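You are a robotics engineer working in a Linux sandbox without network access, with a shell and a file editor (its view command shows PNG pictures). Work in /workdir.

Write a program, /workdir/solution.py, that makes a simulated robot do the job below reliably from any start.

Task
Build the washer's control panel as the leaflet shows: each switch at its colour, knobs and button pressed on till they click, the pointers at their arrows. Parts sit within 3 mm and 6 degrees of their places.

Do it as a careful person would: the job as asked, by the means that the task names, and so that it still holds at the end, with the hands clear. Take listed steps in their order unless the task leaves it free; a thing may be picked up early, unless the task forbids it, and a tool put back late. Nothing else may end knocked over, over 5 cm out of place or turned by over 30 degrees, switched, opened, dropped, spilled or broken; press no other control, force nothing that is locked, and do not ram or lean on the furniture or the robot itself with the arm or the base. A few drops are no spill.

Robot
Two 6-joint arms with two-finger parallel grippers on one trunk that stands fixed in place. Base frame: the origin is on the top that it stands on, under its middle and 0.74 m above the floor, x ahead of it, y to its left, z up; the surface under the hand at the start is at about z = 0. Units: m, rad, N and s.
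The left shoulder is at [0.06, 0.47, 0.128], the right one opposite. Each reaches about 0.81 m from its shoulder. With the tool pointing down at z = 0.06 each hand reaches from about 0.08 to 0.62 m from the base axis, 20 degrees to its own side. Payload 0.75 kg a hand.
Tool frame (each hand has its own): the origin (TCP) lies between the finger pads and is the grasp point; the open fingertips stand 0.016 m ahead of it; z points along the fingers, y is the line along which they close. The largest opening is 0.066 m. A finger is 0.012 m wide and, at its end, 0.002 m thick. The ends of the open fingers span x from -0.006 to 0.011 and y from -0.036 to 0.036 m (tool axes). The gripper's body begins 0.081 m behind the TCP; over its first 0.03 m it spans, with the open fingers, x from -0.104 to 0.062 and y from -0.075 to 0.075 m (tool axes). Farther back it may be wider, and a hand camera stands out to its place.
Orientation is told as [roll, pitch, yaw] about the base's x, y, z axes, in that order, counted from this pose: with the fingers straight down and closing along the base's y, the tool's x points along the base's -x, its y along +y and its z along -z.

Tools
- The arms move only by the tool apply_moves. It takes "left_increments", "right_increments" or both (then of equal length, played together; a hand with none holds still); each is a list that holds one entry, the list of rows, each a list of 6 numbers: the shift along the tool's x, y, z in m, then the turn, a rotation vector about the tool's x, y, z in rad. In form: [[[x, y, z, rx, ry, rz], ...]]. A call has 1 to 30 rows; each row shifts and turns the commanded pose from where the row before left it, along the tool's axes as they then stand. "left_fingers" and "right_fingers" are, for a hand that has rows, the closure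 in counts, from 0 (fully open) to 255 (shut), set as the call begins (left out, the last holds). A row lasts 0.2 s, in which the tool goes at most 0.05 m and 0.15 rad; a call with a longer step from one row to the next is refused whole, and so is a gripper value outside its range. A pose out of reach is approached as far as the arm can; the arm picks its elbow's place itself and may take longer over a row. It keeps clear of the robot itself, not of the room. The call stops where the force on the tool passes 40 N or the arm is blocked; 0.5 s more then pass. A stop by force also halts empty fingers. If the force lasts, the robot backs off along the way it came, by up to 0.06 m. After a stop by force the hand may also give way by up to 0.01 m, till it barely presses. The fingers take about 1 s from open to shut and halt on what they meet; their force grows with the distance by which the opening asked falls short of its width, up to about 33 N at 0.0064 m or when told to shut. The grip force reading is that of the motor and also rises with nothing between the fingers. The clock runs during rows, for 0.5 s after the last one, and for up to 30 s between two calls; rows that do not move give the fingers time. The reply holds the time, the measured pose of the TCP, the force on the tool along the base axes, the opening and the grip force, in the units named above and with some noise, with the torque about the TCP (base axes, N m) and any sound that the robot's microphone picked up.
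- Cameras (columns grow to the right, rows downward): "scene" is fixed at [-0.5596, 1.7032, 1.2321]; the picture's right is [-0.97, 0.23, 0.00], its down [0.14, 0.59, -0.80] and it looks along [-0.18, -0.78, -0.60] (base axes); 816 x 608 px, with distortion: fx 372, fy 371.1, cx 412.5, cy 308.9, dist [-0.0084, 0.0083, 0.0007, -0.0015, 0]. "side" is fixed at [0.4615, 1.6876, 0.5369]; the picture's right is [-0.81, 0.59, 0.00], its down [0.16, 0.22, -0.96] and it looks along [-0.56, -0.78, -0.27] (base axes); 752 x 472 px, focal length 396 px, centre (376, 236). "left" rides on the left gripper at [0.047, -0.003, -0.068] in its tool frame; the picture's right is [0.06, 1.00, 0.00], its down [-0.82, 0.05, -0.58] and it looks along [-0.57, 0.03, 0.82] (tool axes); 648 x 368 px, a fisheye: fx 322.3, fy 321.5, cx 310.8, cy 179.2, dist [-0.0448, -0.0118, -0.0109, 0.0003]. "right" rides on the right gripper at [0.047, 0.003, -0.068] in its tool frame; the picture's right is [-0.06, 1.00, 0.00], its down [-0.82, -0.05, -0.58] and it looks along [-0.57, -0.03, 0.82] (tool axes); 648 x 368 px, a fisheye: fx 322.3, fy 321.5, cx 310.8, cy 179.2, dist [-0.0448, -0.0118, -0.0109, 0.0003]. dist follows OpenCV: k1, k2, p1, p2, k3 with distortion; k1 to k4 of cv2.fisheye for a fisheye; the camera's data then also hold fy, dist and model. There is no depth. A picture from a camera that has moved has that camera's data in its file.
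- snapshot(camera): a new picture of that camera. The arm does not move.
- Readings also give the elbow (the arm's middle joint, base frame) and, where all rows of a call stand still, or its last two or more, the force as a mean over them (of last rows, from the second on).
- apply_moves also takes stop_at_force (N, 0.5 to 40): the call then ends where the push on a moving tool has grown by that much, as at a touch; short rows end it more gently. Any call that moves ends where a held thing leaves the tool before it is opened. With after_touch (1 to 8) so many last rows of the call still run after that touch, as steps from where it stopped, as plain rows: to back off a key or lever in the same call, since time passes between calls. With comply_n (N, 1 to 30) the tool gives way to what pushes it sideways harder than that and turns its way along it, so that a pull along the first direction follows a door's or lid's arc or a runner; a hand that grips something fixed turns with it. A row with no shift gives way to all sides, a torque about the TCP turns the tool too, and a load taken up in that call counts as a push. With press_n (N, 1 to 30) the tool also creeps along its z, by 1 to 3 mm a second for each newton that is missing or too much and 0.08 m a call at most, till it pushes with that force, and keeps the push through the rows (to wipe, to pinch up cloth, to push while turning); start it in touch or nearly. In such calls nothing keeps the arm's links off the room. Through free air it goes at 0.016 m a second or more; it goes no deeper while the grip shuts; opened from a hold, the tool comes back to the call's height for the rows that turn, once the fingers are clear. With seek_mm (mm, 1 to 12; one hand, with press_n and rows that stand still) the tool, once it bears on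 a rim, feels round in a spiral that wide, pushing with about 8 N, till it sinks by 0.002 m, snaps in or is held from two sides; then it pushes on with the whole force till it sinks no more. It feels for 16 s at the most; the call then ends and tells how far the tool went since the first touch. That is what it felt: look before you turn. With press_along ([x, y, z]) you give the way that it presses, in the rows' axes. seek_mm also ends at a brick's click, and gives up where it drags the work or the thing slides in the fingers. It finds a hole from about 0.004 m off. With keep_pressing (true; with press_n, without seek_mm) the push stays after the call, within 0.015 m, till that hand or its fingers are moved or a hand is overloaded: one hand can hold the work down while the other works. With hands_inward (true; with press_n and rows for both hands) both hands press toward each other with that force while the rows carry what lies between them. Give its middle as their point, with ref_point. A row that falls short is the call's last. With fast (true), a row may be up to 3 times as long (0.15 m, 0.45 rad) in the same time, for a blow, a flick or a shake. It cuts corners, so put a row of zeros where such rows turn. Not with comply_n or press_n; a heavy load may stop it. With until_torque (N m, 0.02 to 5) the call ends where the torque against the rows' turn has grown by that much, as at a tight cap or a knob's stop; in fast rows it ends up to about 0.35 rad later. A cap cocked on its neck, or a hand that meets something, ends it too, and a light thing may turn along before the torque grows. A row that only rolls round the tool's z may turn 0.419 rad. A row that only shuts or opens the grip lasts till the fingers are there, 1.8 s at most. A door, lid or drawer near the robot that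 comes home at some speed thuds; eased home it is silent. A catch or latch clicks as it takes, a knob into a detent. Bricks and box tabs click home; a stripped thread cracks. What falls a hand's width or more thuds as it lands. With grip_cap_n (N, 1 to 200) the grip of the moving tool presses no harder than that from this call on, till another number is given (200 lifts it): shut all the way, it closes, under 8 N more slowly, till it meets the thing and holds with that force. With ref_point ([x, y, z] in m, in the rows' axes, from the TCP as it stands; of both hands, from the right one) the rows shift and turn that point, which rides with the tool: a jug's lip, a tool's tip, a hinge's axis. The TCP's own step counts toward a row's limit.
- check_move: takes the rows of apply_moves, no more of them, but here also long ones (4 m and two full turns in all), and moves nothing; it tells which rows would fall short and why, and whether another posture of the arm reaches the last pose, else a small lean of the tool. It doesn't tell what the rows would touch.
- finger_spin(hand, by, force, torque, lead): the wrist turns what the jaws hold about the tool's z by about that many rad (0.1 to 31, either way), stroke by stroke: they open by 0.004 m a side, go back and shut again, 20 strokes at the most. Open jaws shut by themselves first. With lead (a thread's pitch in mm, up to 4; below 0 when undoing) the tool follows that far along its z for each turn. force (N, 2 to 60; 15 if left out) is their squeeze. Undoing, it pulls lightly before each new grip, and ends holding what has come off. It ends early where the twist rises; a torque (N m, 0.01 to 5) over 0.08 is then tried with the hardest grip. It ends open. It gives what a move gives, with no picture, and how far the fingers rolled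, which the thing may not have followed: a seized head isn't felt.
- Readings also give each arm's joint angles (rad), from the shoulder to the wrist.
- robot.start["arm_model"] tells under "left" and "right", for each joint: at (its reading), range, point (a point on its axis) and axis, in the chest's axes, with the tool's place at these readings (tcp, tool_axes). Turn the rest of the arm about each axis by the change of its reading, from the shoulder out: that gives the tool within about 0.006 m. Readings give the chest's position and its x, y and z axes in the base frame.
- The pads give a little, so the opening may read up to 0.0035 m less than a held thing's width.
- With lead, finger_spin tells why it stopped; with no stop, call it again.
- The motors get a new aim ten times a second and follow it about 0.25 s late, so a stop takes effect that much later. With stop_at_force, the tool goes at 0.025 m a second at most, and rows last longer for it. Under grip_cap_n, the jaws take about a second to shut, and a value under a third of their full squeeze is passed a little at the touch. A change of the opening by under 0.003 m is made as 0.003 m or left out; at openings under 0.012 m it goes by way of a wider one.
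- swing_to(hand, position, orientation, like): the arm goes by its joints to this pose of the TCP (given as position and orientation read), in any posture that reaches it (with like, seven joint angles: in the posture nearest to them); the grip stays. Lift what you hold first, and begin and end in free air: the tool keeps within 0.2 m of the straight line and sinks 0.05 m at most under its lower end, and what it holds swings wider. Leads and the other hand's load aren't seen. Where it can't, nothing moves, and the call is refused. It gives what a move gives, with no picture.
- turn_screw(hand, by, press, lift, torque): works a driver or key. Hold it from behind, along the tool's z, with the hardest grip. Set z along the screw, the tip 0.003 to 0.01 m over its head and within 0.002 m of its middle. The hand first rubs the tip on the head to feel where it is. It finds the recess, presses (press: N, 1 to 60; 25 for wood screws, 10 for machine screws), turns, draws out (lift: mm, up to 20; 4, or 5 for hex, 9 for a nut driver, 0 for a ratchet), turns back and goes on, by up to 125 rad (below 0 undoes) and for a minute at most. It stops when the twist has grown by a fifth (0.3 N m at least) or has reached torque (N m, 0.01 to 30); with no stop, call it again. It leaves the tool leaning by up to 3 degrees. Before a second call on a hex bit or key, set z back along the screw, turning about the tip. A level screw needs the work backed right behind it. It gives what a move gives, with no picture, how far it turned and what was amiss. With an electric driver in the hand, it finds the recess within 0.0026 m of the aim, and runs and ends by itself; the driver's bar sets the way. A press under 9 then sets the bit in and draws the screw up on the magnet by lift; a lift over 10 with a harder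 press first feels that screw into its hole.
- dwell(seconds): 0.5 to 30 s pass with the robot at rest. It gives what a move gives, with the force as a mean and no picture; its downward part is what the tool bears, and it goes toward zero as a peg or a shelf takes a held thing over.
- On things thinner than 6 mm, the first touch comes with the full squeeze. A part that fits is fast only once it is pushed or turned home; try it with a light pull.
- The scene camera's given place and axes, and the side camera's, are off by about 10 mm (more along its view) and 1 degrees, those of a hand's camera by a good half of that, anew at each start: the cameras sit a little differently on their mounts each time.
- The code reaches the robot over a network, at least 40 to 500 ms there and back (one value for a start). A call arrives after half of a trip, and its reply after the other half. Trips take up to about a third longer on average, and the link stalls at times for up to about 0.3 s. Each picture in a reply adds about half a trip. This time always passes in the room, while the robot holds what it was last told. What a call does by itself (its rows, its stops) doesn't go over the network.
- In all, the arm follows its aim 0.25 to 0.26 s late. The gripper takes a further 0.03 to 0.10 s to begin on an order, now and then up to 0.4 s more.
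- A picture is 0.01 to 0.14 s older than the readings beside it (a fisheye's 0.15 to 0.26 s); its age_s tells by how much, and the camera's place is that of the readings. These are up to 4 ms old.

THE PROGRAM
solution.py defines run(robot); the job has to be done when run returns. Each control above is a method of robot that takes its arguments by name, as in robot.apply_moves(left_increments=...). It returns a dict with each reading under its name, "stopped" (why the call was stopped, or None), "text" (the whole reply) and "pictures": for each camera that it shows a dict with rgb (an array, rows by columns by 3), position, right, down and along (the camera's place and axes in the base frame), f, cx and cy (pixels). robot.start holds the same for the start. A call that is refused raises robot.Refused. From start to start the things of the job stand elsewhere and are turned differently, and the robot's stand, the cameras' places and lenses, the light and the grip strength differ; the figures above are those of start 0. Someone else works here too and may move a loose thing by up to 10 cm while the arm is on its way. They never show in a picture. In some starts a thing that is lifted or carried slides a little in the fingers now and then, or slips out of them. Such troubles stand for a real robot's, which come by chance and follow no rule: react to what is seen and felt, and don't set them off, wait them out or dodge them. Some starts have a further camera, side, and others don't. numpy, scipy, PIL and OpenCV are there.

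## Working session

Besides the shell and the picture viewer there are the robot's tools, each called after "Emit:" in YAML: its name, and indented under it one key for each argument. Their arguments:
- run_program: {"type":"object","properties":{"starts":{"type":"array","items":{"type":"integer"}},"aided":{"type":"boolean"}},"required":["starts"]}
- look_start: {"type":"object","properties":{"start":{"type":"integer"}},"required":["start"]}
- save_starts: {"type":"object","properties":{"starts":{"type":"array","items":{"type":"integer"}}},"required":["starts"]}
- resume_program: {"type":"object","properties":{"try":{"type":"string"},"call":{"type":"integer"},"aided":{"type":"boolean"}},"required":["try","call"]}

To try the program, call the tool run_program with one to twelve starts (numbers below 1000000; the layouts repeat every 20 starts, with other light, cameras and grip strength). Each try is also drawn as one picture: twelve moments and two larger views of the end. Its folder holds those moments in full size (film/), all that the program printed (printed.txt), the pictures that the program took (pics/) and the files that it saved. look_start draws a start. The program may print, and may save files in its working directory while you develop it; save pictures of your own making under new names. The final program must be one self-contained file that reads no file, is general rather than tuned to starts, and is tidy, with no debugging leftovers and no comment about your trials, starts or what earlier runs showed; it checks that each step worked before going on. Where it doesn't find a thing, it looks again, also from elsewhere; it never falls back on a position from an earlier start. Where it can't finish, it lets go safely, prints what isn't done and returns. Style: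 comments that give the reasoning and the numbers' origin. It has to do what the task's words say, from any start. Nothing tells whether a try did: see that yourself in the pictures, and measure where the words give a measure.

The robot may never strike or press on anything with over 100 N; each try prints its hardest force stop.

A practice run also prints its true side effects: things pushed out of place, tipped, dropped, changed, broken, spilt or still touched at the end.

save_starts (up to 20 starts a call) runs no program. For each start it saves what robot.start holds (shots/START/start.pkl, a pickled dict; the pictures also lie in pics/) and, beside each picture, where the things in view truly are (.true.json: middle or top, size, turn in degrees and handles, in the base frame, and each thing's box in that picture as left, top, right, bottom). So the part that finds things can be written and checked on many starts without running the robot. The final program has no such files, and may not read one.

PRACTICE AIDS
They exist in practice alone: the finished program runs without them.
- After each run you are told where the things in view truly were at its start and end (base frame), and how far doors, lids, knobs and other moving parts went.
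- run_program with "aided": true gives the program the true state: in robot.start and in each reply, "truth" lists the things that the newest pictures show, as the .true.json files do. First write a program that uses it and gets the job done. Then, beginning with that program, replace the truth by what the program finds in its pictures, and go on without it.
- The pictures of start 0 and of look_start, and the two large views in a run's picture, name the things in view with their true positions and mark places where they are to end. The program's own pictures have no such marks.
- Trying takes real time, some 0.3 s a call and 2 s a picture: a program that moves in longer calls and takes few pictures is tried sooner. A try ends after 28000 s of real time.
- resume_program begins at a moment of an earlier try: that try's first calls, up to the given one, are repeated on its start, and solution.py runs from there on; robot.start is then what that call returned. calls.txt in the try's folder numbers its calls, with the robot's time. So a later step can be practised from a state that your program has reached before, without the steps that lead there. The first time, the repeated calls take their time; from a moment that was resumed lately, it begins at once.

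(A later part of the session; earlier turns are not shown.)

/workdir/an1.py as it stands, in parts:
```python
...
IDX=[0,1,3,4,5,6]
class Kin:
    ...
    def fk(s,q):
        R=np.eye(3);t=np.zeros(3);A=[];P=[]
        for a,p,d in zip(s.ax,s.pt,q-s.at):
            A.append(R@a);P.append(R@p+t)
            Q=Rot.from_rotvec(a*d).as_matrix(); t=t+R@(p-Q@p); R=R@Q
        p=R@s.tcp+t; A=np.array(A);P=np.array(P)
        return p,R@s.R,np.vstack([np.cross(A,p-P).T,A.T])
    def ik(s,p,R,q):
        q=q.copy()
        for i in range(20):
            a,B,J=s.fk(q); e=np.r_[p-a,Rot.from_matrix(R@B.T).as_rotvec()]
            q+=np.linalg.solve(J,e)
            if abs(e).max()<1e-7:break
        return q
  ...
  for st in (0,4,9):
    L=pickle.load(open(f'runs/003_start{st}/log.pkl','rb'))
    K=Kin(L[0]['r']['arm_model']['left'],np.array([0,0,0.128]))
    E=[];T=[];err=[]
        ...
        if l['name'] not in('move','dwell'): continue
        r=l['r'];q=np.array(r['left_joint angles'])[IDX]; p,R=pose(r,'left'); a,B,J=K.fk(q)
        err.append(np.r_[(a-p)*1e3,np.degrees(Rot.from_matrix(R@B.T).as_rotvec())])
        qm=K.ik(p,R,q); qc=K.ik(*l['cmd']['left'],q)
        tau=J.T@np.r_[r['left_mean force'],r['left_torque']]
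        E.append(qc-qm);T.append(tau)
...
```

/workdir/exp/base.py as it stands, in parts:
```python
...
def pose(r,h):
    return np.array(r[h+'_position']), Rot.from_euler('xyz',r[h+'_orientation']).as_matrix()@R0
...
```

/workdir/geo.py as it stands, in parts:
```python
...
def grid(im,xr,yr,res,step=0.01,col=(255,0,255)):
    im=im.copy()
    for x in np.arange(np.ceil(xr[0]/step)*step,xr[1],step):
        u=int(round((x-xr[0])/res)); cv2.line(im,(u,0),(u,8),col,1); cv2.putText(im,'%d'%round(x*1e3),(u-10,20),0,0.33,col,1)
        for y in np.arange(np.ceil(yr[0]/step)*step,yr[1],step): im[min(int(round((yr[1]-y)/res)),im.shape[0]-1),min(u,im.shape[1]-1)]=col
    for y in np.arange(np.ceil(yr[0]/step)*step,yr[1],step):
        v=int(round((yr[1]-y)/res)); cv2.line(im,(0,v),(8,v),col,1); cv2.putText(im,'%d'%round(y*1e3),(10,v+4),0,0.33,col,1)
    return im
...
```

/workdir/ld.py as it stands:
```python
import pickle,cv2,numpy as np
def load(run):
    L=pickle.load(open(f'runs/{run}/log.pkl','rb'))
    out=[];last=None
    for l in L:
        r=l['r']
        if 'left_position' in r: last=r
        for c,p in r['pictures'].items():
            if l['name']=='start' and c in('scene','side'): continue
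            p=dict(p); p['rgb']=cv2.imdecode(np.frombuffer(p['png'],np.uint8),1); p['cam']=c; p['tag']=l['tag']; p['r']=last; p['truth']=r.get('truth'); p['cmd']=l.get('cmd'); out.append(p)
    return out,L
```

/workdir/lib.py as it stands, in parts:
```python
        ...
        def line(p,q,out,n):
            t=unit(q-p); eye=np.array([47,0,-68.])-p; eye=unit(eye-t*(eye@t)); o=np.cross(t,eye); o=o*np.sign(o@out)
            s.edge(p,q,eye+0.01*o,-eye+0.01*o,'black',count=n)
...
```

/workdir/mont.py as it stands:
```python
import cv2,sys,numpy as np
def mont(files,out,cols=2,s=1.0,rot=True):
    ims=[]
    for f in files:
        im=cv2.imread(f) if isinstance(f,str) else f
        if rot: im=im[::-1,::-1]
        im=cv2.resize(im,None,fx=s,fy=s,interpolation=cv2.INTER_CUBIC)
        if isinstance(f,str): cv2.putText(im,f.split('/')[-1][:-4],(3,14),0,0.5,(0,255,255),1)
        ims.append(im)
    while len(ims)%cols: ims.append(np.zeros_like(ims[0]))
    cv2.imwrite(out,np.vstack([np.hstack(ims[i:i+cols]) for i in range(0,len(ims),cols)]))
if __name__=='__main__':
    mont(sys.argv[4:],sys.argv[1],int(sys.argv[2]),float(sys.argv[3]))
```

```bash
cd /workdir; cat > an3.py <<'E'
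from an1 import *
import matplotlib; matplotlib.use('Agg'); import matplotlib.pyplot as plt
fig,ax=plt.subplots(6,2,figsize=(14,12))
for col,st in enumerate((0,4)):
    L=pickle.load(open(f'runs/003_start{st}/log.pkl','rb'))
    K=Kin(L[0]['r']['arm_model']['left'],np.array([0,0,0.128]))
    Q=[];C=[];T=[];t=[]
    for l in L[3:]:
        if l['name'] not in('move','dwell'): continue
        if l['tag']=='view': break
        r=l['r'];q=np.array(r['left_joint angles'])[IDX]; p,R=pose(r,'left'); a,B,J=K.fk(q)
        qm=K.ik(p,R,q); qc=K.ik(*l['cmd']['left'],q)
        F=np.array(r['left_mean force']);wc=p-0.2*R[:,2]
        Jw=J[:3]+np.cross(J[3:].T,wc-p).T
        T.append(np.r_[(Jw.T@F)[:3],(J.T@np.r_[0*F,r['left_torque']])[3:]]);Q.append(qm);C.append(qc);t.append(r['time_s'])
    Q=np.array(Q);C=np.array(C);T=np.array(T)
    for j in range(6):
        a=ax[j,col];a.plot(t,(C[:,j]-Q[0,j])*1e3,'.-');a.plot(t,(Q[:,j]-Q[0,j])*1e3,'.-');a.grid();b=a.twinx();b.plot(t,-T[:,j],'g',lw=.7)
plt.tight_layout();plt.savefig('v/a.png',dpi=95)
E
python3 an3.py
```

```text
Traceback (most recent call last):
  File "/workdir/an3.py", line 2, in <module>
    import matplotlib; matplotlib.use('Agg'); import matplotlib.pyplot as plt
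    ^^^^^^^^^^^^^^^^^
ModuleNotFoundError: No module named 'matplotlib'
```

```bash
cd /workdir; cat > plot.py <<'E'
import cv2,numpy as np
COLS=[(200,0,0),(0,0,220),(0,150,0),(0,140,220),(150,0,150),(100,100,100)]
def panel(t,ys,w=680,h=190,title=''):
    im=np.full((h,w,3),255,np.uint8); t=np.asarray(t,float); lo=min(np.min(y) for y in ys);hi=max(np.max(y) for y in ys)+1e-9
    f=lambda x,y:(int(40+(x-t.min())/(np.ptp(t)+1e-9)*(w-50)),int(h-10-(y-lo)/(hi-lo)*(h-20)))
    st=10**np.floor(np.log10((hi-lo)/2)); st*=(1 if (hi-lo)/st<8 else 2 if (hi-lo)/st<16 else 5)
    for g in np.arange(np.ceil(lo/st)*st,hi,st): cv2.line(im,f(t.min(),g),f(t.max(),g),(220,220,220)); cv2.putText(im,'%g'%round(g,4),(0,f(0,g)[1]+4),0,.35,(0,0,0))
    for y,c in zip(ys,COLS):
        P=[f(a,b) for a,b in zip(t,y)]
        for a,b in zip(P,P[1:]): cv2.line(im,a,b,c,1,cv2.LINE_AA)
        for a in P: cv2.circle(im,a,1,c,-1)
    cv2.putText(im,title,(45,12),0,.45,(0,0,0)); return im
E
python3 - <<'E'
s=open('/workdir/an3.py').read()
s=s.replace("import matplotlib; matplotlib.use('Agg'); import matplotlib.pyplot as plt\nfig,ax=plt.subplots(6,2,figsize=(14,12))","from plot import *\ncols=[]")
s=s[:s.index("    for j in range(6):")]+"""    kp=[70,115,210,25,20,8]
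    cols.append(np.vstack([panel(t,[(C[:,j]-Q[0,j])*1e3,(Q[:,j]-Q[0,j])*1e3,-T[:,j]/kp[j]*1e3],title=f'joint {j} cmd(blue) q(red) tau/kp(green)') for j in range(6)]))
cv2.imwrite('v/a.png',np.hstack(cols))
"""
open('/workdir/an3.py','w').write(s)
E
python3 an3.py
```

```text
(no output)
```

View /workdir/v/a.png

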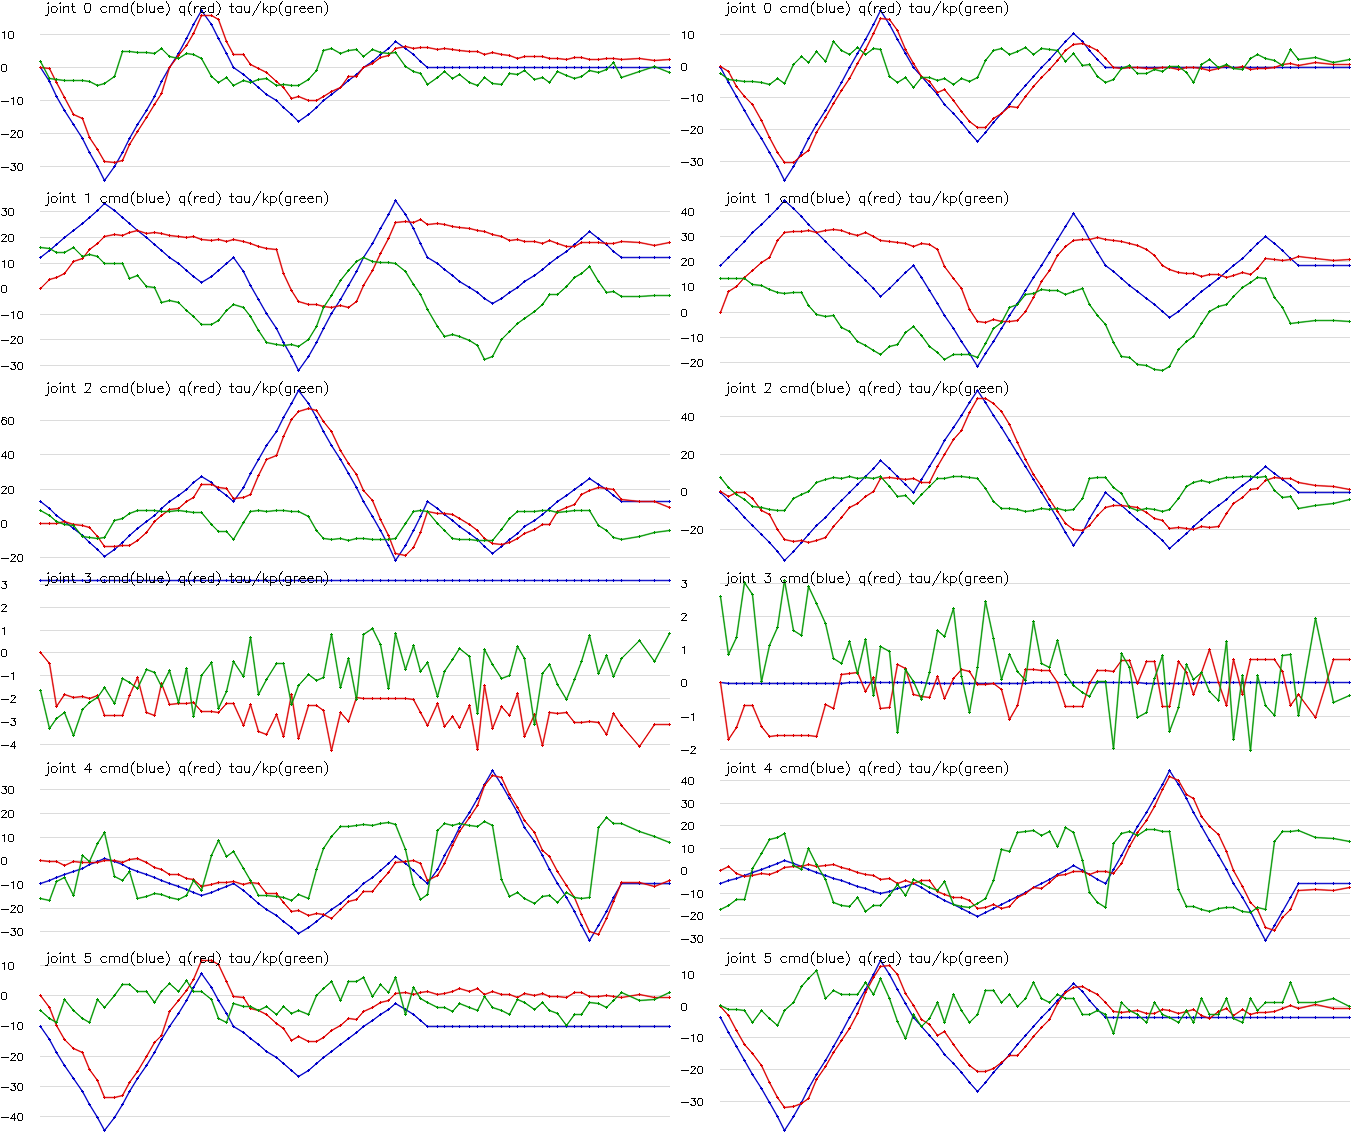

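```bash
cd /workdir; cat > an4.py <<'E'
from an1 import *
from scipy.optimize import least_squares
for st in (0,4,9):
    L=pickle.load(open(f'runs/003_start{st}/log.pkl','rb'))
    K=Kin(L[0]['r']['arm_model']['left'],np.array([0,0,0.128]))
    p0,Ra=pose(L[0]['r'],'left'); D=[]; qp=None
    for l in L[2:]:
        if l['name'] not in('move','dwell'): continue
        r=l['r'];q=np.array(r['left_joint angles'])[IDX]; p,R=pose(r,'left'); a,B,J=K.fk(q)
        qm=K.ik(p,R,q); F=np.array(r['left_mean force']);M=np.array(r['left_torque'])
        D.append((qm,l['cmd']['left'],J,F,M,p,R,l['tag'],qm-(qm if qp is None else qp))); qp=qm
    def taus(lever):
        T=[]
        for qm,c,J,F,M,p,R,tag,dq in D:
            Jw=J[:3]+np.cross(J[3:].T,-lever*R[:,2]).T
            T.append(-np.r_[(Jw.T@F)[:3],(J[3:].T@M)[3:]])
        return np.array(T)
    def es(x):
        Q=Rot.from_rotvec(x[3:6]).as_matrix();E=[]
        for qm,c,J,F,M,p,R,tag,dq in D:
            pc=p0+x[:3]+Q@(c[0]-p0);Rc=Q@c[1]
            E.append(np.linalg.solve(J,np.r_[pc-p,Rot.from_matrix(Rc@R.T).as_rotvec()]))
        return np.array(E)
    def res(x): return ((taus(x[12])-es(x[:6]*1e-3)*x[6:12])/[.07,.1,.1,.03,.03,.03]).ravel()
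    r=least_squares(res,np.r_[np.zeros(6),70,115,210,20,90,8,0.2],loss='soft_l1'); x=r.x
    print(st,'start offs',x[:6],'start ori',L[0]['r']['left_orientation'],'kp',x[6:12],'lever',x[12],'res',r.fun.reshape(-1,6).std(0))
    E=es(x[:6]*1e-3)*1e3; T=taus(x[12]); dq=np.array([d[-1] for d in D])*1e3; V=np.array([d[-2]=='view' for d in D])
    for j in range(6):
        o=[]
        for big in(0,1):
          for s in(-1,1):
            m=(s*dq[:,j]>(20 if big else 2.5))&(V==big)
            o.append('%6.1f+-%.1f(%d)'%(E[m,j].mean(),E[m,j].std(),m.sum()) if m.any() else '      -      ')
        print('  ',j,*o,' tau/e view',np.polyfit(E[V,j]/1e3,T[V,j],1))
E
python3 an4.py
```

```text
0 start offs [-0.2   -0.755 -0.166  2.387 -0.682 -1.425] start ori [0.009, 0.007, 0.0] kp [ 79.953 122.059 171.517  -4.414  60.599   2.754] lever 0.23046507980046654 res [1.839 2.776 5.751 1.487 4.783 0.945]
   0   -3.2+-0.9(12)    3.0+-1.3(12)   -2.4+-1.2(7)    2.9+-1.0(7)  tau/e view [67.192 -0.053]
   1  -23.3+-2.0(4)   13.4+-1.3(12)  -21.4+-0.8(4)   14.5+-3.0(6)  tau/e view [126.738  -0.169]
   2   -7.2+-2.7(19)    5.8+-3.0(24)   -6.8+-3.6(8)    7.3+-3.3(5)  tau/e view [134.14   -0.233]
   3       -          2.4+-2.1(3)    3.4+-1.7(7)    4.9+-2.0(7)  tau/e view [12.619 -0.046]
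   4   -3.0+-2.3(20)    3.8+-1.5(17)   -3.1+-5.4(6)    2.3+-2.7(8)  tau/e view [42.115  0.058]
   5   -8.0+-4.4(14)   -3.0+-1.0(10)   -1.8+-2.5(6)    2.8+-4.2(9)  tau/e view [1.49 0.01]
4 start offs [ 0.045 -0.337  0.323 -0.517  0.549  0.145] start ori [0.009, 0.005, 0.0] kp [ 74.626 129.157 128.336  11.849  65.419   2.944] lever 0.2610323670759423 res [2.642 3.67  6.292 1.308 5.582 1.053]
   0   -2.9+-1.9(18)    3.0+-1.1(16)   -3.7+-1.8(6)    2.0+-3.4(7)  tau/e view [43.99   0.039]
   1  -18.1+-2.2(8)   11.4+-3.7(15)  -16.1+-5.1(5)   11.5+-2.6(8)  tau/e view [138.486  -0.09 ]
   2   -9.2+-3.5(18)    5.0+-2.7(22)   -7.7+-3.3(8)    7.6+-8.7(5)  tau/e view [104.417  -0.397]
   3    2.6+-0.0(1)    5.3+-3.4(2)   -0.9+-4.3(7)    4.7+-3.8(7)  tau/e view [ 8.936 -0.003]
   4   -3.5+-2.1(15)    3.9+-1.4(14)   -5.0+-7.0(6)    2.7+-2.9(9)  tau/e view [39.358  0.169]
   5   -4.4+-2.0(20)    2.4+-1.0(15)   -3.2+-3.7(6)    7.5+-5.9(9)  tau/e view [0.088 0.017]
9 start offs [ 0.506 -0.822  0.11  -0.184  0.147 -0.881] start ori [0.009, 0.008, -0.004] kp [ 59.546 119.798 138.942  13.513  53.023   3.982] lever 0.23443411535155034 res [2.242 3.649 6.429 1.299 4.873 0.961]
   0   -2.9+-1.3(12)    2.1+-0.8(13)   -0.8+-1.5(6)    0.4+-2.0(7)  tau/e view [22.898 -0.012]
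   1  -21.0+-2.4(7)   11.4+-1.2(12)  -18.8+-4.3(4)   14.3+-3.1(8)  tau/e view [124.244  -0.25 ]
   2   -7.4+-3.0(21)    4.6+-3.4(25)   -9.0+-5.6(8)    2.0+-6.3(5)  tau/e view [115.926   0.085]
   3       -          3.0+-2.2(2)   -1.1+-2.8(7)    3.3+-2.9(7)  tau/e view [17.677 -0.027]
   4   -2.8+-2.4(22)    2.6+-1.7(19)   -2.0+-4.0(6)    4.1+-3.8(9)  tau/e view [34.244  0.058]
   5   -2.9+-2.8(14)    3.1+-0.8(10)    0.4+-4.9(5)    2.4+-3.6(9)  tau/e view [-0.214 -0.005]
```

```bash
cd /workdir; cat > an5.py <<'E'
from an1 import *
from plot import *
cols=[]
for st in (0,9):
    L=pickle.load(open(f'runs/003_start{st}/log.pkl','rb'))
    K=Kin(L[0]['r']['arm_model']['left'],np.array([0,0,0.128]))
    p0,Ra=pose(L[0]['r'],'left'); A=[];t=[];C=[];Er=[]
    for l in L[3:]:
        if l['name'] not in('move','dwell'): continue
        if l['tag']=='view': break
        r=l['r'];q=np.array(r['left_joint angles'])[IDX]; p,R=pose(r,'left'); a,B,J=K.fk(q)
        F=np.array(r['left_mean force']);M=np.array(r['left_torque'])
        Jw=J[:3]+np.cross(J[3:].T,-0.2*R[:,2]).T
        tau=-np.r_[(Jw.T@F)[:3],(J[3:].T@M)[3:]]
        c=l['cmd']['left']; e=np.linalg.solve(J,np.r_[c[0]-p,Rot.from_matrix(c[1]@R.T).as_rotvec()])
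        d=tau/[80,125,220,30,100,1e9]-e*[1,1,1,1,1,0]
        A.append(np.r_[d,J[:3]@d]*1e3);t.append(r['time_s']);C.append(c[0]*1e3);Er.append((c[0]-p)*1e3)
    A=np.array(A);C=np.array(C);C-=C[0];Er=np.array(Er)
    cols.append(np.vstack([panel(t,C.T,title='cmd xyz'),panel(t,Er.T,title='cmd-meas xyz'),panel(t,A[:,:3].T,title='aim-cmd j0 j1 j2'),panel(t,A[:,3:5].T,title='aim-cmd j3 j4'),panel(t,A[:,6:].T,title='aim-cmd xyz')]))
cv2.imwrite('v/a.png',np.hstack(cols))
E
python3 an5.py
```

```text
(no output)
```

View /workdir/v/a.png

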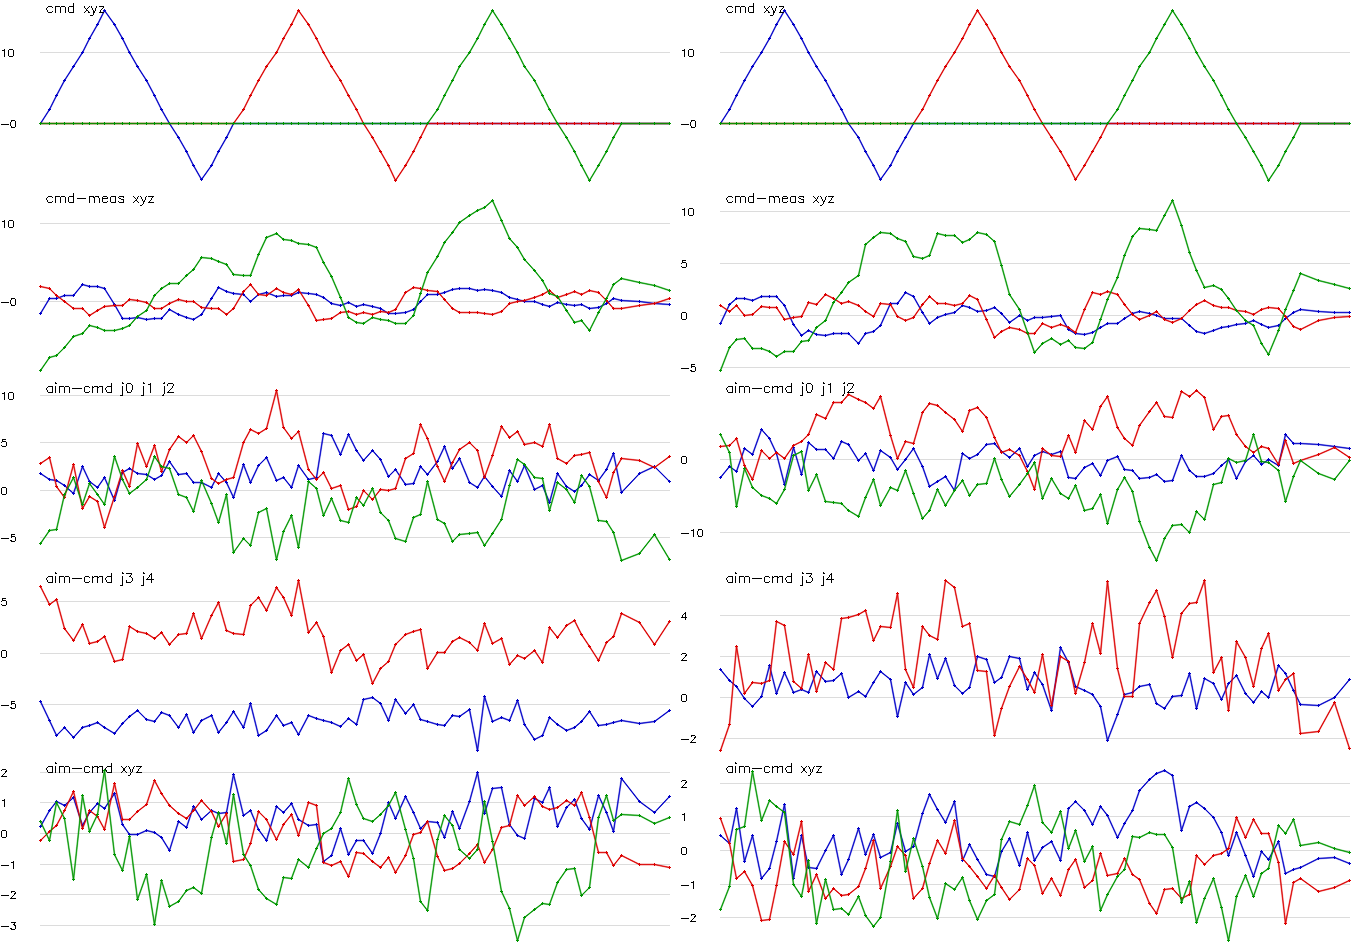

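```bash
cd /workdir && ls && ls src exp runs v | head -100 && cat src/10_geometry.py src/20_shapes.py
```

```text
an1.py
an2.py
an3.py
an4.py
an5.py
bundle.py
ch1.pkl
ch1.py
ch2.pkl
ch2.py
ch3.pkl
ch3.py
col1.py
exp
fing0.py
fing1.py
fing2.py
geo.py
ld.py
lib.py
mont.py
pics
plot.py
runs
shots
solution.py
src
start0
summ.py
v
exp:
base.py
e2.py

runs:
002_start0
003_start0
003_start4
003_start9

src:
10_geometry.py
20_shapes.py
40_edges.py

v:
a.png
b.png
c.png
d.png
e.png
f.png
s4.png
s9.png
import cv2
import numpy as np
from scipy.optimize import least_squares
from scipy.spatial import ConvexHull
from scipy.spatial.transform import Rotation

MM = 1e-3
DEG = np.pi / 180
X, Y, Z = np.eye(3)


# ---------------------------------------------------------------------------
# Frames: 4 x 4 matrices. a_b maps coordinates in frame b to frame a.
# ---------------------------------------------------------------------------

def rot(vector):
    return Rotation.from_rotvec(vector).as_matrix()


def rotvec(matrix):
    return Rotation.from_matrix(matrix[:3, :3]).as_rotvec()


def frame(position=(0, 0, 0), axes=np.eye(3)):
    result = np.eye(4)
    result[:3, :3] = axes
    result[:3, 3] = position
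    return result


def upright(position, yaw=0.0):
    return frame(position, rot(Z * yaw))


def inverse(pose):
    return frame(-pose[:3, :3].T @ pose[:3, 3], pose[:3, :3].T)


def carry(pose, points):
    return np.asarray(points, float) @ pose[:3, :3].T + pose[:3, 3]


def nudged(pose, twist):
    """The pose shifted and turned along its own axes."""
    return pose @ frame(twist[:3], rot(twist[3:]))


def twist_between(pose, other):
    """The twist for which nudged(pose, twist) is other."""
    step = inverse(pose) @ other
    return np.r_[step[:3, 3], rotvec(step)]


def yaw_of(pose):
    return np.arctan2(pose[1, 0] - pose[0, 1], pose[0, 0] + pose[1, 1])


def wrap(angle, period=2 * np.pi):
    return (angle + period / 2) % period - period / 2


def unit(vectors):
    vectors = np.asarray(vectors, float)
    return vectors / (np.linalg.norm(vectors, axis=-1, keepdims=True) + 1e-12)


def weights(shift_mm, turn_deg):
    """Information matrix of a pose that is known to so many mm and degrees along its axes."""
    sigma = np.r_[np.broadcast_to(shift_mm, 3) * MM, np.broadcast_to(turn_deg, 3) * DEG]
    return np.diag(sigma ** -2.0)


# ---------------------------------------------------------------------------
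# Shapes: what a part's edges look like from a given side
# ---------------------------------------------------------------------------

# A cue is a mix of the white-balanced red, green and blue that is greater inside a
# part than around it. The mixes are near zero on beige and wood, so shadows hardly show.
CUES = {
    "any": (0, 0, 0),
    "red": (0.9, -1.1, 0),
    "green": (-1.2, 1.2, 0),
    "blue": (-0.4, -0.4, 0.9),
    "yellow": (0.35, 0.35, -0.95),
    "teal": (-1.0, 0.5, 0.5),
    "grey": (-1.3, -0.3, 2.0),
    "black": (-0.33, -0.34, -0.33),
    "white": (0.33, 0.34, 0.33),
}
CUE_INDEX = {name: index for index, name in enumerate(CUES)}
CUE_MIX = np.array(list(CUES.values()), np.float32)


class Shape:
    """Edge points with the two faces that meet there, and convex solids that hide things.

    Lengths are given in mm and kept in m. An edge counts where it is an outline (one of its
    faces is seen) and, if it is sharp, also where both are.
    """

    def __init__(self, spacing=1.5):
        self.spacing = spacing
        self.rows = []
        self.solids = []

    def point(self, place, face, other, cue, sharp):
        self.rows.append([*place, *unit(face), *unit(other), CUE_INDEX[cue], sharp])

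    def edge(self, start, end, face, other, cue, sharp=True, count=None):
        start, end = np.array(start, float), np.array(end, float)
        length = np.linalg.norm(end - start)
        # Corners are blurred round, so the points keep 0.8 mm away from them.
        spare = min(0.8 / length, 0.4)
        count = count or max(2, round(length / self.spacing))
        for share in np.linspace(spare, 1 - spare, count):
            self.point(start + share * (end - start), face, other, cue, sharp)

    def mark(self, corners, z, cue, count=None):
        """A flat patch of colour on a top face; its corners run anticlockwise."""
        for start, end in zip(corners, corners[1:] + corners[:1]):
            out = 0.01 * unit([end[1] - start[1], start[0] - end[0], 0])
            self.edge([*start, z], [*end, z], Z + out, -Z + out, cue, count=count)

    def spot(self, middle, radius, z, cue, count=16):
        """A round mark or hole in a top face."""
        for angle in np.arange(count) * 2 * np.pi / count:
            out = rot(Z * angle) @ X
            self.point([*middle, z] + radius * out, Z + 0.01 * out, -Z + 0.01 * out, cue, True)

    def solid(self, corners):
        planes = np.unique(ConvexHull(np.array(corners) * MM).equations.round(7), axis=0)
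        self.solids.append(planes)

    def block(self, low, high):
        self.solid([[x, y, z] for x in (low[0], high[0]) for y in (low[1], high[1])
                    for z in (low[2], high[2])])

    def box(self, low, high, cue, foot=True, count=None):
        self.block(low, high)
        bounds = np.array([low, high], float)
        for along in range(3):
            first, second = (along + 1) % 3, (along + 2) % 3
            for i in (0, 1):
                for j in (0, 1):
                    ends = bounds.copy()
                    ends[:, first], ends[:, second] = bounds[i, first], bounds[j, second]
                    if foot or ends[:, 2].max() > low[2]:
                        self.edge(*ends, np.eye(3)[first] * (2 * i - 1),
                                  np.eye(3)[second] * (2 * j - 1), cue, count=count)

    def rim(self, middle, radius, z, face, cue, count, sharp=True):
        for angle in np.arange(count) * 2 * np.pi / count:
            out = rot(Z * angle) @ X
            self.point([*middle, z] + radius * out, out, face, cue, sharp)

    def barrel(self, middle, radii, heights, cue, count):
        """The side of an upright cylinder or cone, as 36 flats of which only the outline counts."""
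        slope = (radii[0] - radii[1]) / (heights[1] - heights[0])
        corners = []
        for angle in np.arange(36) * 10 * DEG:
            out = rot(Z * angle) @ X
            ends = [[*middle, z] + r * out for r, z in zip(radii, heights)]
            faces = [rot(Z * (angle + side * 5 * DEG)) @ [1, 0, slope] for side in (-1, 1)]
            if count:
                self.edge(*ends, *faces, cue, sharp=False, count=count)
            corners += ends
        self.solid(np.reshape(corners, (36, 2, 3))[::3].reshape(-1, 3))

    def done(self):
        rows = np.array(self.rows).reshape(-1, 11)
        self.points, self.face, self.other = rows[:, :3] * MM, rows[:, 3:6], rows[:, 6:9]
        self.cue, self.sharp = rows[:, 9].astype(int), rows[:, 10] > 0
        self.tangent = unit(np.cross(self.face, self.other))
        self.outward = unit(self.face + self.other)
        return self


def hidden(eye, points, solids, grow):
    """Which points a convex solid, grown by so much, hides from the eye (all in one frame)."""
    result = np.zeros(len(points), bool)
    rays = points - eye
    for planes in solids:
        start = planes[:, :3] @ eye + planes[:, 3] - grow
        rate = rays @ planes[:, :3].T
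        crossing = -start / np.where(np.abs(rate) < 1e-12, 1e-12, rate)
        enters = np.where(rate < 0, crossing, 0).max(axis=1)
        leaves = np.where(rate >= 0, crossing, 1).min(axis=1)
        result |= enters < np.minimum(leaves, 1)
    return result
```

```bash
cd /workdir && cat src/40_edges.py lib.py
```

```text
# ---------------------------------------------------------------------------
# Fitting a shape to the edges in a picture
# ---------------------------------------------------------------------------

class Lens:
    """OpenCV's fisheye model."""

    def __init__(self, picture):
        self.focal = np.array([picture["f"], picture["fy"]])
        self.centre = np.array([picture["cx"], picture["cy"]])
        self.k = np.array(picture["dist"])

    def stretch(self, angle):
        square = angle * angle
        return 1 + square * (self.k[0] + square * (self.k[1] + square * (self.k[2] + square * self.k[3])))

    def pixels(self, points):
        aside = np.hypot(points[..., 0], points[..., 1]) + 1e-12
        # The model folds back beyond 1.3 rad, which lies outside the picture.
        angle = np.minimum(np.arctan2(aside, points[..., 2]), 1.3)
        return points[..., :2] * (angle * self.stretch(angle) / aside)[..., None] * self.focal + self.centre

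    def rays(self, pixels):
        flat = (np.asarray(pixels, float) - self.centre) / self.focal
        radius = np.linalg.norm(flat, axis=-1) + 1e-12
        angle = radius
        for _ in range(12):
            angle = np.minimum(radius / self.stretch(angle), 1.3)
        return np.concatenate([flat * (np.sin(angle) / radius)[..., None], np.cos(angle)[..., None]], -1)


class Image:
    """A hand camera's picture, with the things that are known to stand in its way."""

    def __init__(self, picture, balance=1.0):
        self.lens = Lens(picture)
        self.rgb = (picture["rgb"] * balance).astype(np.float32)
        self.smooth = cv2.GaussianBlur(self.rgb, (0, 0), 0.7)
        self.screens = []

    def inside(self, pixels, margin=3):
        height, width = self.rgb.shape[:2]
        # The lens's image circle has a radius of about 322 px.
        return ((np.linalg.norm(pixels - self.lens.centre, axis=-1) < 305 - margin)
                & (pixels[..., 0] > margin) & (pixels[..., 0] < width - 1 - margin)
                & (pixels[..., 1] > margin) & (pixels[..., 1] < height - 1 - margin))

    def clear(self, points, screens=()):
        """Which points (camera frame) lie in the picture and behind no screen (pose, shape, margin)."""
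        seen = self.inside(self.lens.pixels(points))
        for pose, shape, margin in [*self.screens, *screens]:
            back = inverse(pose)
            seen[seen] = ~hidden(back[:3, 3], carry(back, points[seen]), shape.solids, margin)
        return seen

    def sample(self, pixels):
        grid = pixels.reshape(-1, 1, 2).astype(np.float32)
        # remap takes at most 32767 rows at a time.
        parts = [cv2.remap(self.smooth, grid[i:i + 30000], None, cv2.INTER_LINEAR,
                           borderMode=cv2.BORDER_REPLICATE) for i in range(0, len(grid), 30000)]
        return np.concatenate(parts or [np.zeros(0)]).reshape(*pixels.shape[:-1], 3)


class Outline:
    """The edge points of a shape that the camera sees at a pose, and the picture across them."""

    def __init__(self, image, shape, pose, screens=()):
        self.image = image
        eye = inverse(pose)[:3, 3]
        toward = unit(eye - shape.points)
        facing = np.stack([(toward * shape.face).sum(1), (toward * shape.other).sum(1)])
        both = facing.min(0) > 0
        # A face that is seen almost edge-on puts two edges too close to tell apart.
        index = np.flatnonzero((facing.max(0) > 0) & (~both | shape.sharp & (facing.min(0) > 0.12)))
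        index = index[image.clear(carry(pose, shape.points[index]), screens)]
        index = index[~hidden(eye, shape.points[index], shape.solids, -0.3 * MM)]
        self.index = index
        self.points = shape.points[index]
        self.cue = np.where(both[index], 0, shape.cue[index])
        self.pixels = self.project(pose, self.points)
        along = self.project(pose, self.points + 0.1 * MM * shape.tangent[index]) - self.pixels
        # Far or foreshortened points crowd together and tell less each.
        self.share = np.minimum(np.linalg.norm(along, axis=1) * 10 * shape.spacing / 3, 1)
        self.along = unit(along)
        normal = self.along[:, ::-1] * [1, -1]
        out = self.project(pose, self.points + 0.1 * MM * shape.outward[index]) - self.pixels
        self.normal = normal * np.where((normal * out).sum(1) < 0, -1, 1)[:, None]

    def project(self, pose, points):
        return self.image.lens.pixels(carry(pose, points))

    def contrast(self, offsets):
        """The step across each edge at these offsets (px), as a share of the local brightness."""
        middle = self.pixels[:, None] + offsets[None, :, None] * self.normal[:, None]
        sides = [sum(self.image.sample(middle + side * self.normal[:, None] + slide * self.along[:, None])
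                     for slide in (-1.2, 0, 1.2)) / 3 for side in (-1, 1)]
        step = sides[0] - sides[1]
        cued = np.einsum("nkc,nc->nk", step, CUE_MIX[self.cue])
        step = np.where(self.cue[:, None] == 0, np.linalg.norm(step, axis=2) / 1.7, cued)
        light = (sides[0] + sides[1]).mean(axis=(1, 2)) / 2
        return step / (light[:, None] + 25)

    def search(self, reach):
        """Each point's offset to its likeliest edge within reach (px), and how far to trust it."""
        offsets = np.arange(-reach - 0.5, reach + 0.6, 0.5)
        step = self.contrast(offsets)
        inner = step[:, 1:-1]
        peak = (inner >= step[:, :-2]) & (inner > step[:, 2:]) & (inner > 0.025)
        worth = np.where(peak, np.sqrt(np.abs(inner)) / (1 + (offsets[1:-1] / reach) ** 2), 0)
        best = worth.argmax(axis=1) + 1
        rows = np.arange(len(best))
        before, top, after = step[rows, best - 1], step[rows, best], step[rows, best + 1]
        between = np.clip((before - after) / (2 * (before - 2 * top + after) - 1e-9), -1, 1)
        trust = np.where(peak.any(axis=1), np.minimum(top / 0.1, 1), 0)
        return offsets[best] + 0.5 * between, trust * self.share

    def jacobian(self, pose):
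        """How far each point moves along its normal as the pose is nudged."""
        moved = [self.project(nudged(pose, 1e-5 * axis), self.points) for axis in np.eye(6)]
        return np.stack([((pixels - self.pixels) * self.normal).sum(1) for pixels in moved], 1) / 1e-5


class Fit:
    """A shape's pose in the camera frame, drawn to the picture's edges and held by a prior.

    match is the share of the expected edges that was found, size how much edge that is, and
    information what the picture alone tells about the pose.
    """

    def __init__(self, image, shape, pose, prior, prior_weights, reaches=(8, 5, 3, 2, 2), screens=()):
        self.pose, self.match, self.size = pose, 0.0, 0.0
        self.information = np.zeros((6, 6))
        for reach in reaches:
            outline = Outline(image, shape, self.pose, screens)
            if len(outline.points) < 8:
                self.match = self.size = 0.0
                return
            offset, trust = outline.search(reach)
            jacobian = outline.jacobian(self.pose)
            away = twist_between(self.pose, prior)
            twist = np.zeros(6)
            # Neighbouring points share their errors, so each counts as 1 px off or more.
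            noise = max(1.0, reach / 2.5)
            for scale in np.array([0.8, 0.5, 0.35, 0.3, 0.3]) * reach:
                left = offset - jacobian @ twist
                weight = trust / (1 + (left / scale) ** 2) ** 2 / noise ** 2
                self.information = jacobian.T * weight @ jacobian
                twist = np.linalg.solve(self.information + prior_weights,
                                        jacobian.T @ (weight * offset) + prior_weights @ away)
            self.pose = nudged(self.pose, twist)
            self.size = (trust * np.exp(-(offset - jacobian @ twist) ** 2 / 2)).sum()
            self.match = self.size / outline.share.sum()


import glob,pickle,json,sys,time
for f in sorted(glob.glob('/workdir/src/*.py')): exec(compile(open(f).read(),f,'exec'))
from ld import load
from mont import mont
np.set_printoptions(precision=2,suppress=True,linewidth=190)
def camT(p): return frame(p['position'],Rotation.from_matrix(np.array([p['right'],p['down'],p['along']]).T).as_matrix())
def toolT(r,h): return frame(r[h+'_position'],Rotation.from_euler('xyz',r[h+'_orientation']).as_matrix()@np.diag([-1.,1,-1]))
def truthT(t): return upright([t['centre'][0],t['centre'][1],t['foot_top_z'][0]],t['yaw']*DEG)
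def tw(t): return np.r_[t[:3]/MM,t[3:]/DEG]
def draw(image,items,s=2,gamma=0.8,crop=None):
    im=cv2.resize((255*(np.clip(image.rgb,0,255)/255)**gamma).astype(np.uint8)[...,::-1],None,fx=s,fy=s,interpolation=cv2.INTER_CUBIC)
    for it in items:
        shape,pose=it[:2]; o=Outline(image,shape,pose,it[2] if len(it)>2 else ())
        if not len(o.points): continue
        off,tr=o.search(2)
        for p,t,d in zip(o.pixels,tr,off):
            cv2.circle(im,tuple((((p+0.5)*s-0.5)*16).round().astype(int)),12,(0,255,0) if t>0 and abs(d)<1 else (255,0,255),-1,cv2.LINE_AA,4)
    if crop is not None: im=im[int(crop[1]*s):int(crop[3]*s),int(crop[0]*s):int(crop[2]*s)]
    return im
def rect(image,Tco,xr,yr,z,res):
    xs=np.arange(xr[0],xr[1],res); ys=np.arange(yr[1],yr[0],-res); A,B=np.meshgrid(xs,ys)
    uv=image.lens.pixels(carry(Tco,np.stack([A,B,np.full_like(A,z)],-1))).astype(np.float32)
    return np.clip(cv2.remap(image.rgb,uv[...,0],uv[...,1],cv2.INTER_CUBIC),0,255).astype(np.uint8)[...,::-1]
from geo import grid
def wood(rgb):
    a=rgb[::3,::3].reshape(-1,3).astype(float); a=a[a.sum(1)>150]; ch=(a[:,0]-a[:,2])/a.sum(1)
    return np.median(a[ch>np.percentile(ch,50)],0)
def bal(rgb): return np.array([1.12,1,0.81])*140/wood(rgb)
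def fingers0(w):
    s=Shape()
    for side in(-1,1):
        def P(x,y,z): return np.array([x,side*(w/MM/2+y),z])
        def line(p,q,out,n):
            t=unit(q-p); eye=np.array([47,0,-68.])-p; eye=unit(eye-t*(eye@t)); o=np.cross(t,eye); o=o*np.sign(o@out)
            s.edge(p,q,eye+0.01*o,-eye+0.01*o,'black',count=n)
        line(P(-1,-.26,16),P(9,-.26,16),Z,10)
        line(P(-.93,0,16),P(-18.3,4.63,-34),-side*Y,30)
        p,q=P(9.26,2.25,16),P(19.44,23.1,-34); line(p,p+0.7*(q-p),X+side*Y+Z,25)
    return s.done()
def fingerbody0(w):
    s=Shape()
    for side in(-1,1):
        f=lambda pts: [[x,side*(w/MM/2+y),z] for x,y,z in pts]
        s.solid(f([(-1,-.3,16),(9.3,-.3,16),(9.3,2.3,16),(-1,2.3,16),(-30,7.5,-68),(18,5,-40),(20,24,-36),(10,45,-75),(-30,45,-75)]))
        s.solid(f([(x,y,z) for y in(4,26) for x,z in((10,-36),(21,-39),(25,-44),(25,-52),(20,-60),(10,-75))]))
    return s.done()
def calib(p,r,h):
    T=inverse(camT(p))@toolT(r,h); im=Image(p,bal(p['rgb'])); sh=fingers0(r[h+'_gripper_width'])
    fits=[Fit(im,sh,nudged(T,np.r_[dx,dy,0,0,0,0]*MM),T,weights(4.5,0.5),(24,16,8,4,2,2)) for dx in(-5,0,5) for dy in(-5,0,5)]
    return T,max(fits,key=lambda f:f.size).pose
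def loadimgs(run):
    P,L=load(run); C={}
    for p in P:
        h=p['cam']
        if h not in('left','right'): continue
        if h not in C: C[h]=calib(p,p['r'],h)+(bal(p['rgb']),)
        T0,T1,b=C[h]; b=b*np.mean(bal(p['rgb'])/b)
        im=Image(p,b); im.screens=[(T1,fingerbody0(p['r'][h+'_gripper_width']),0.001)]
        im.tool=camT(p)@T0; im.cam_tool=T1; im.base_cam=im.tool@inverse(T1); im.p=p; im.tag=p['tag']; im.h=h
        p['im']=im
    return [p['im'] for p in P if 'im' in p],L
```

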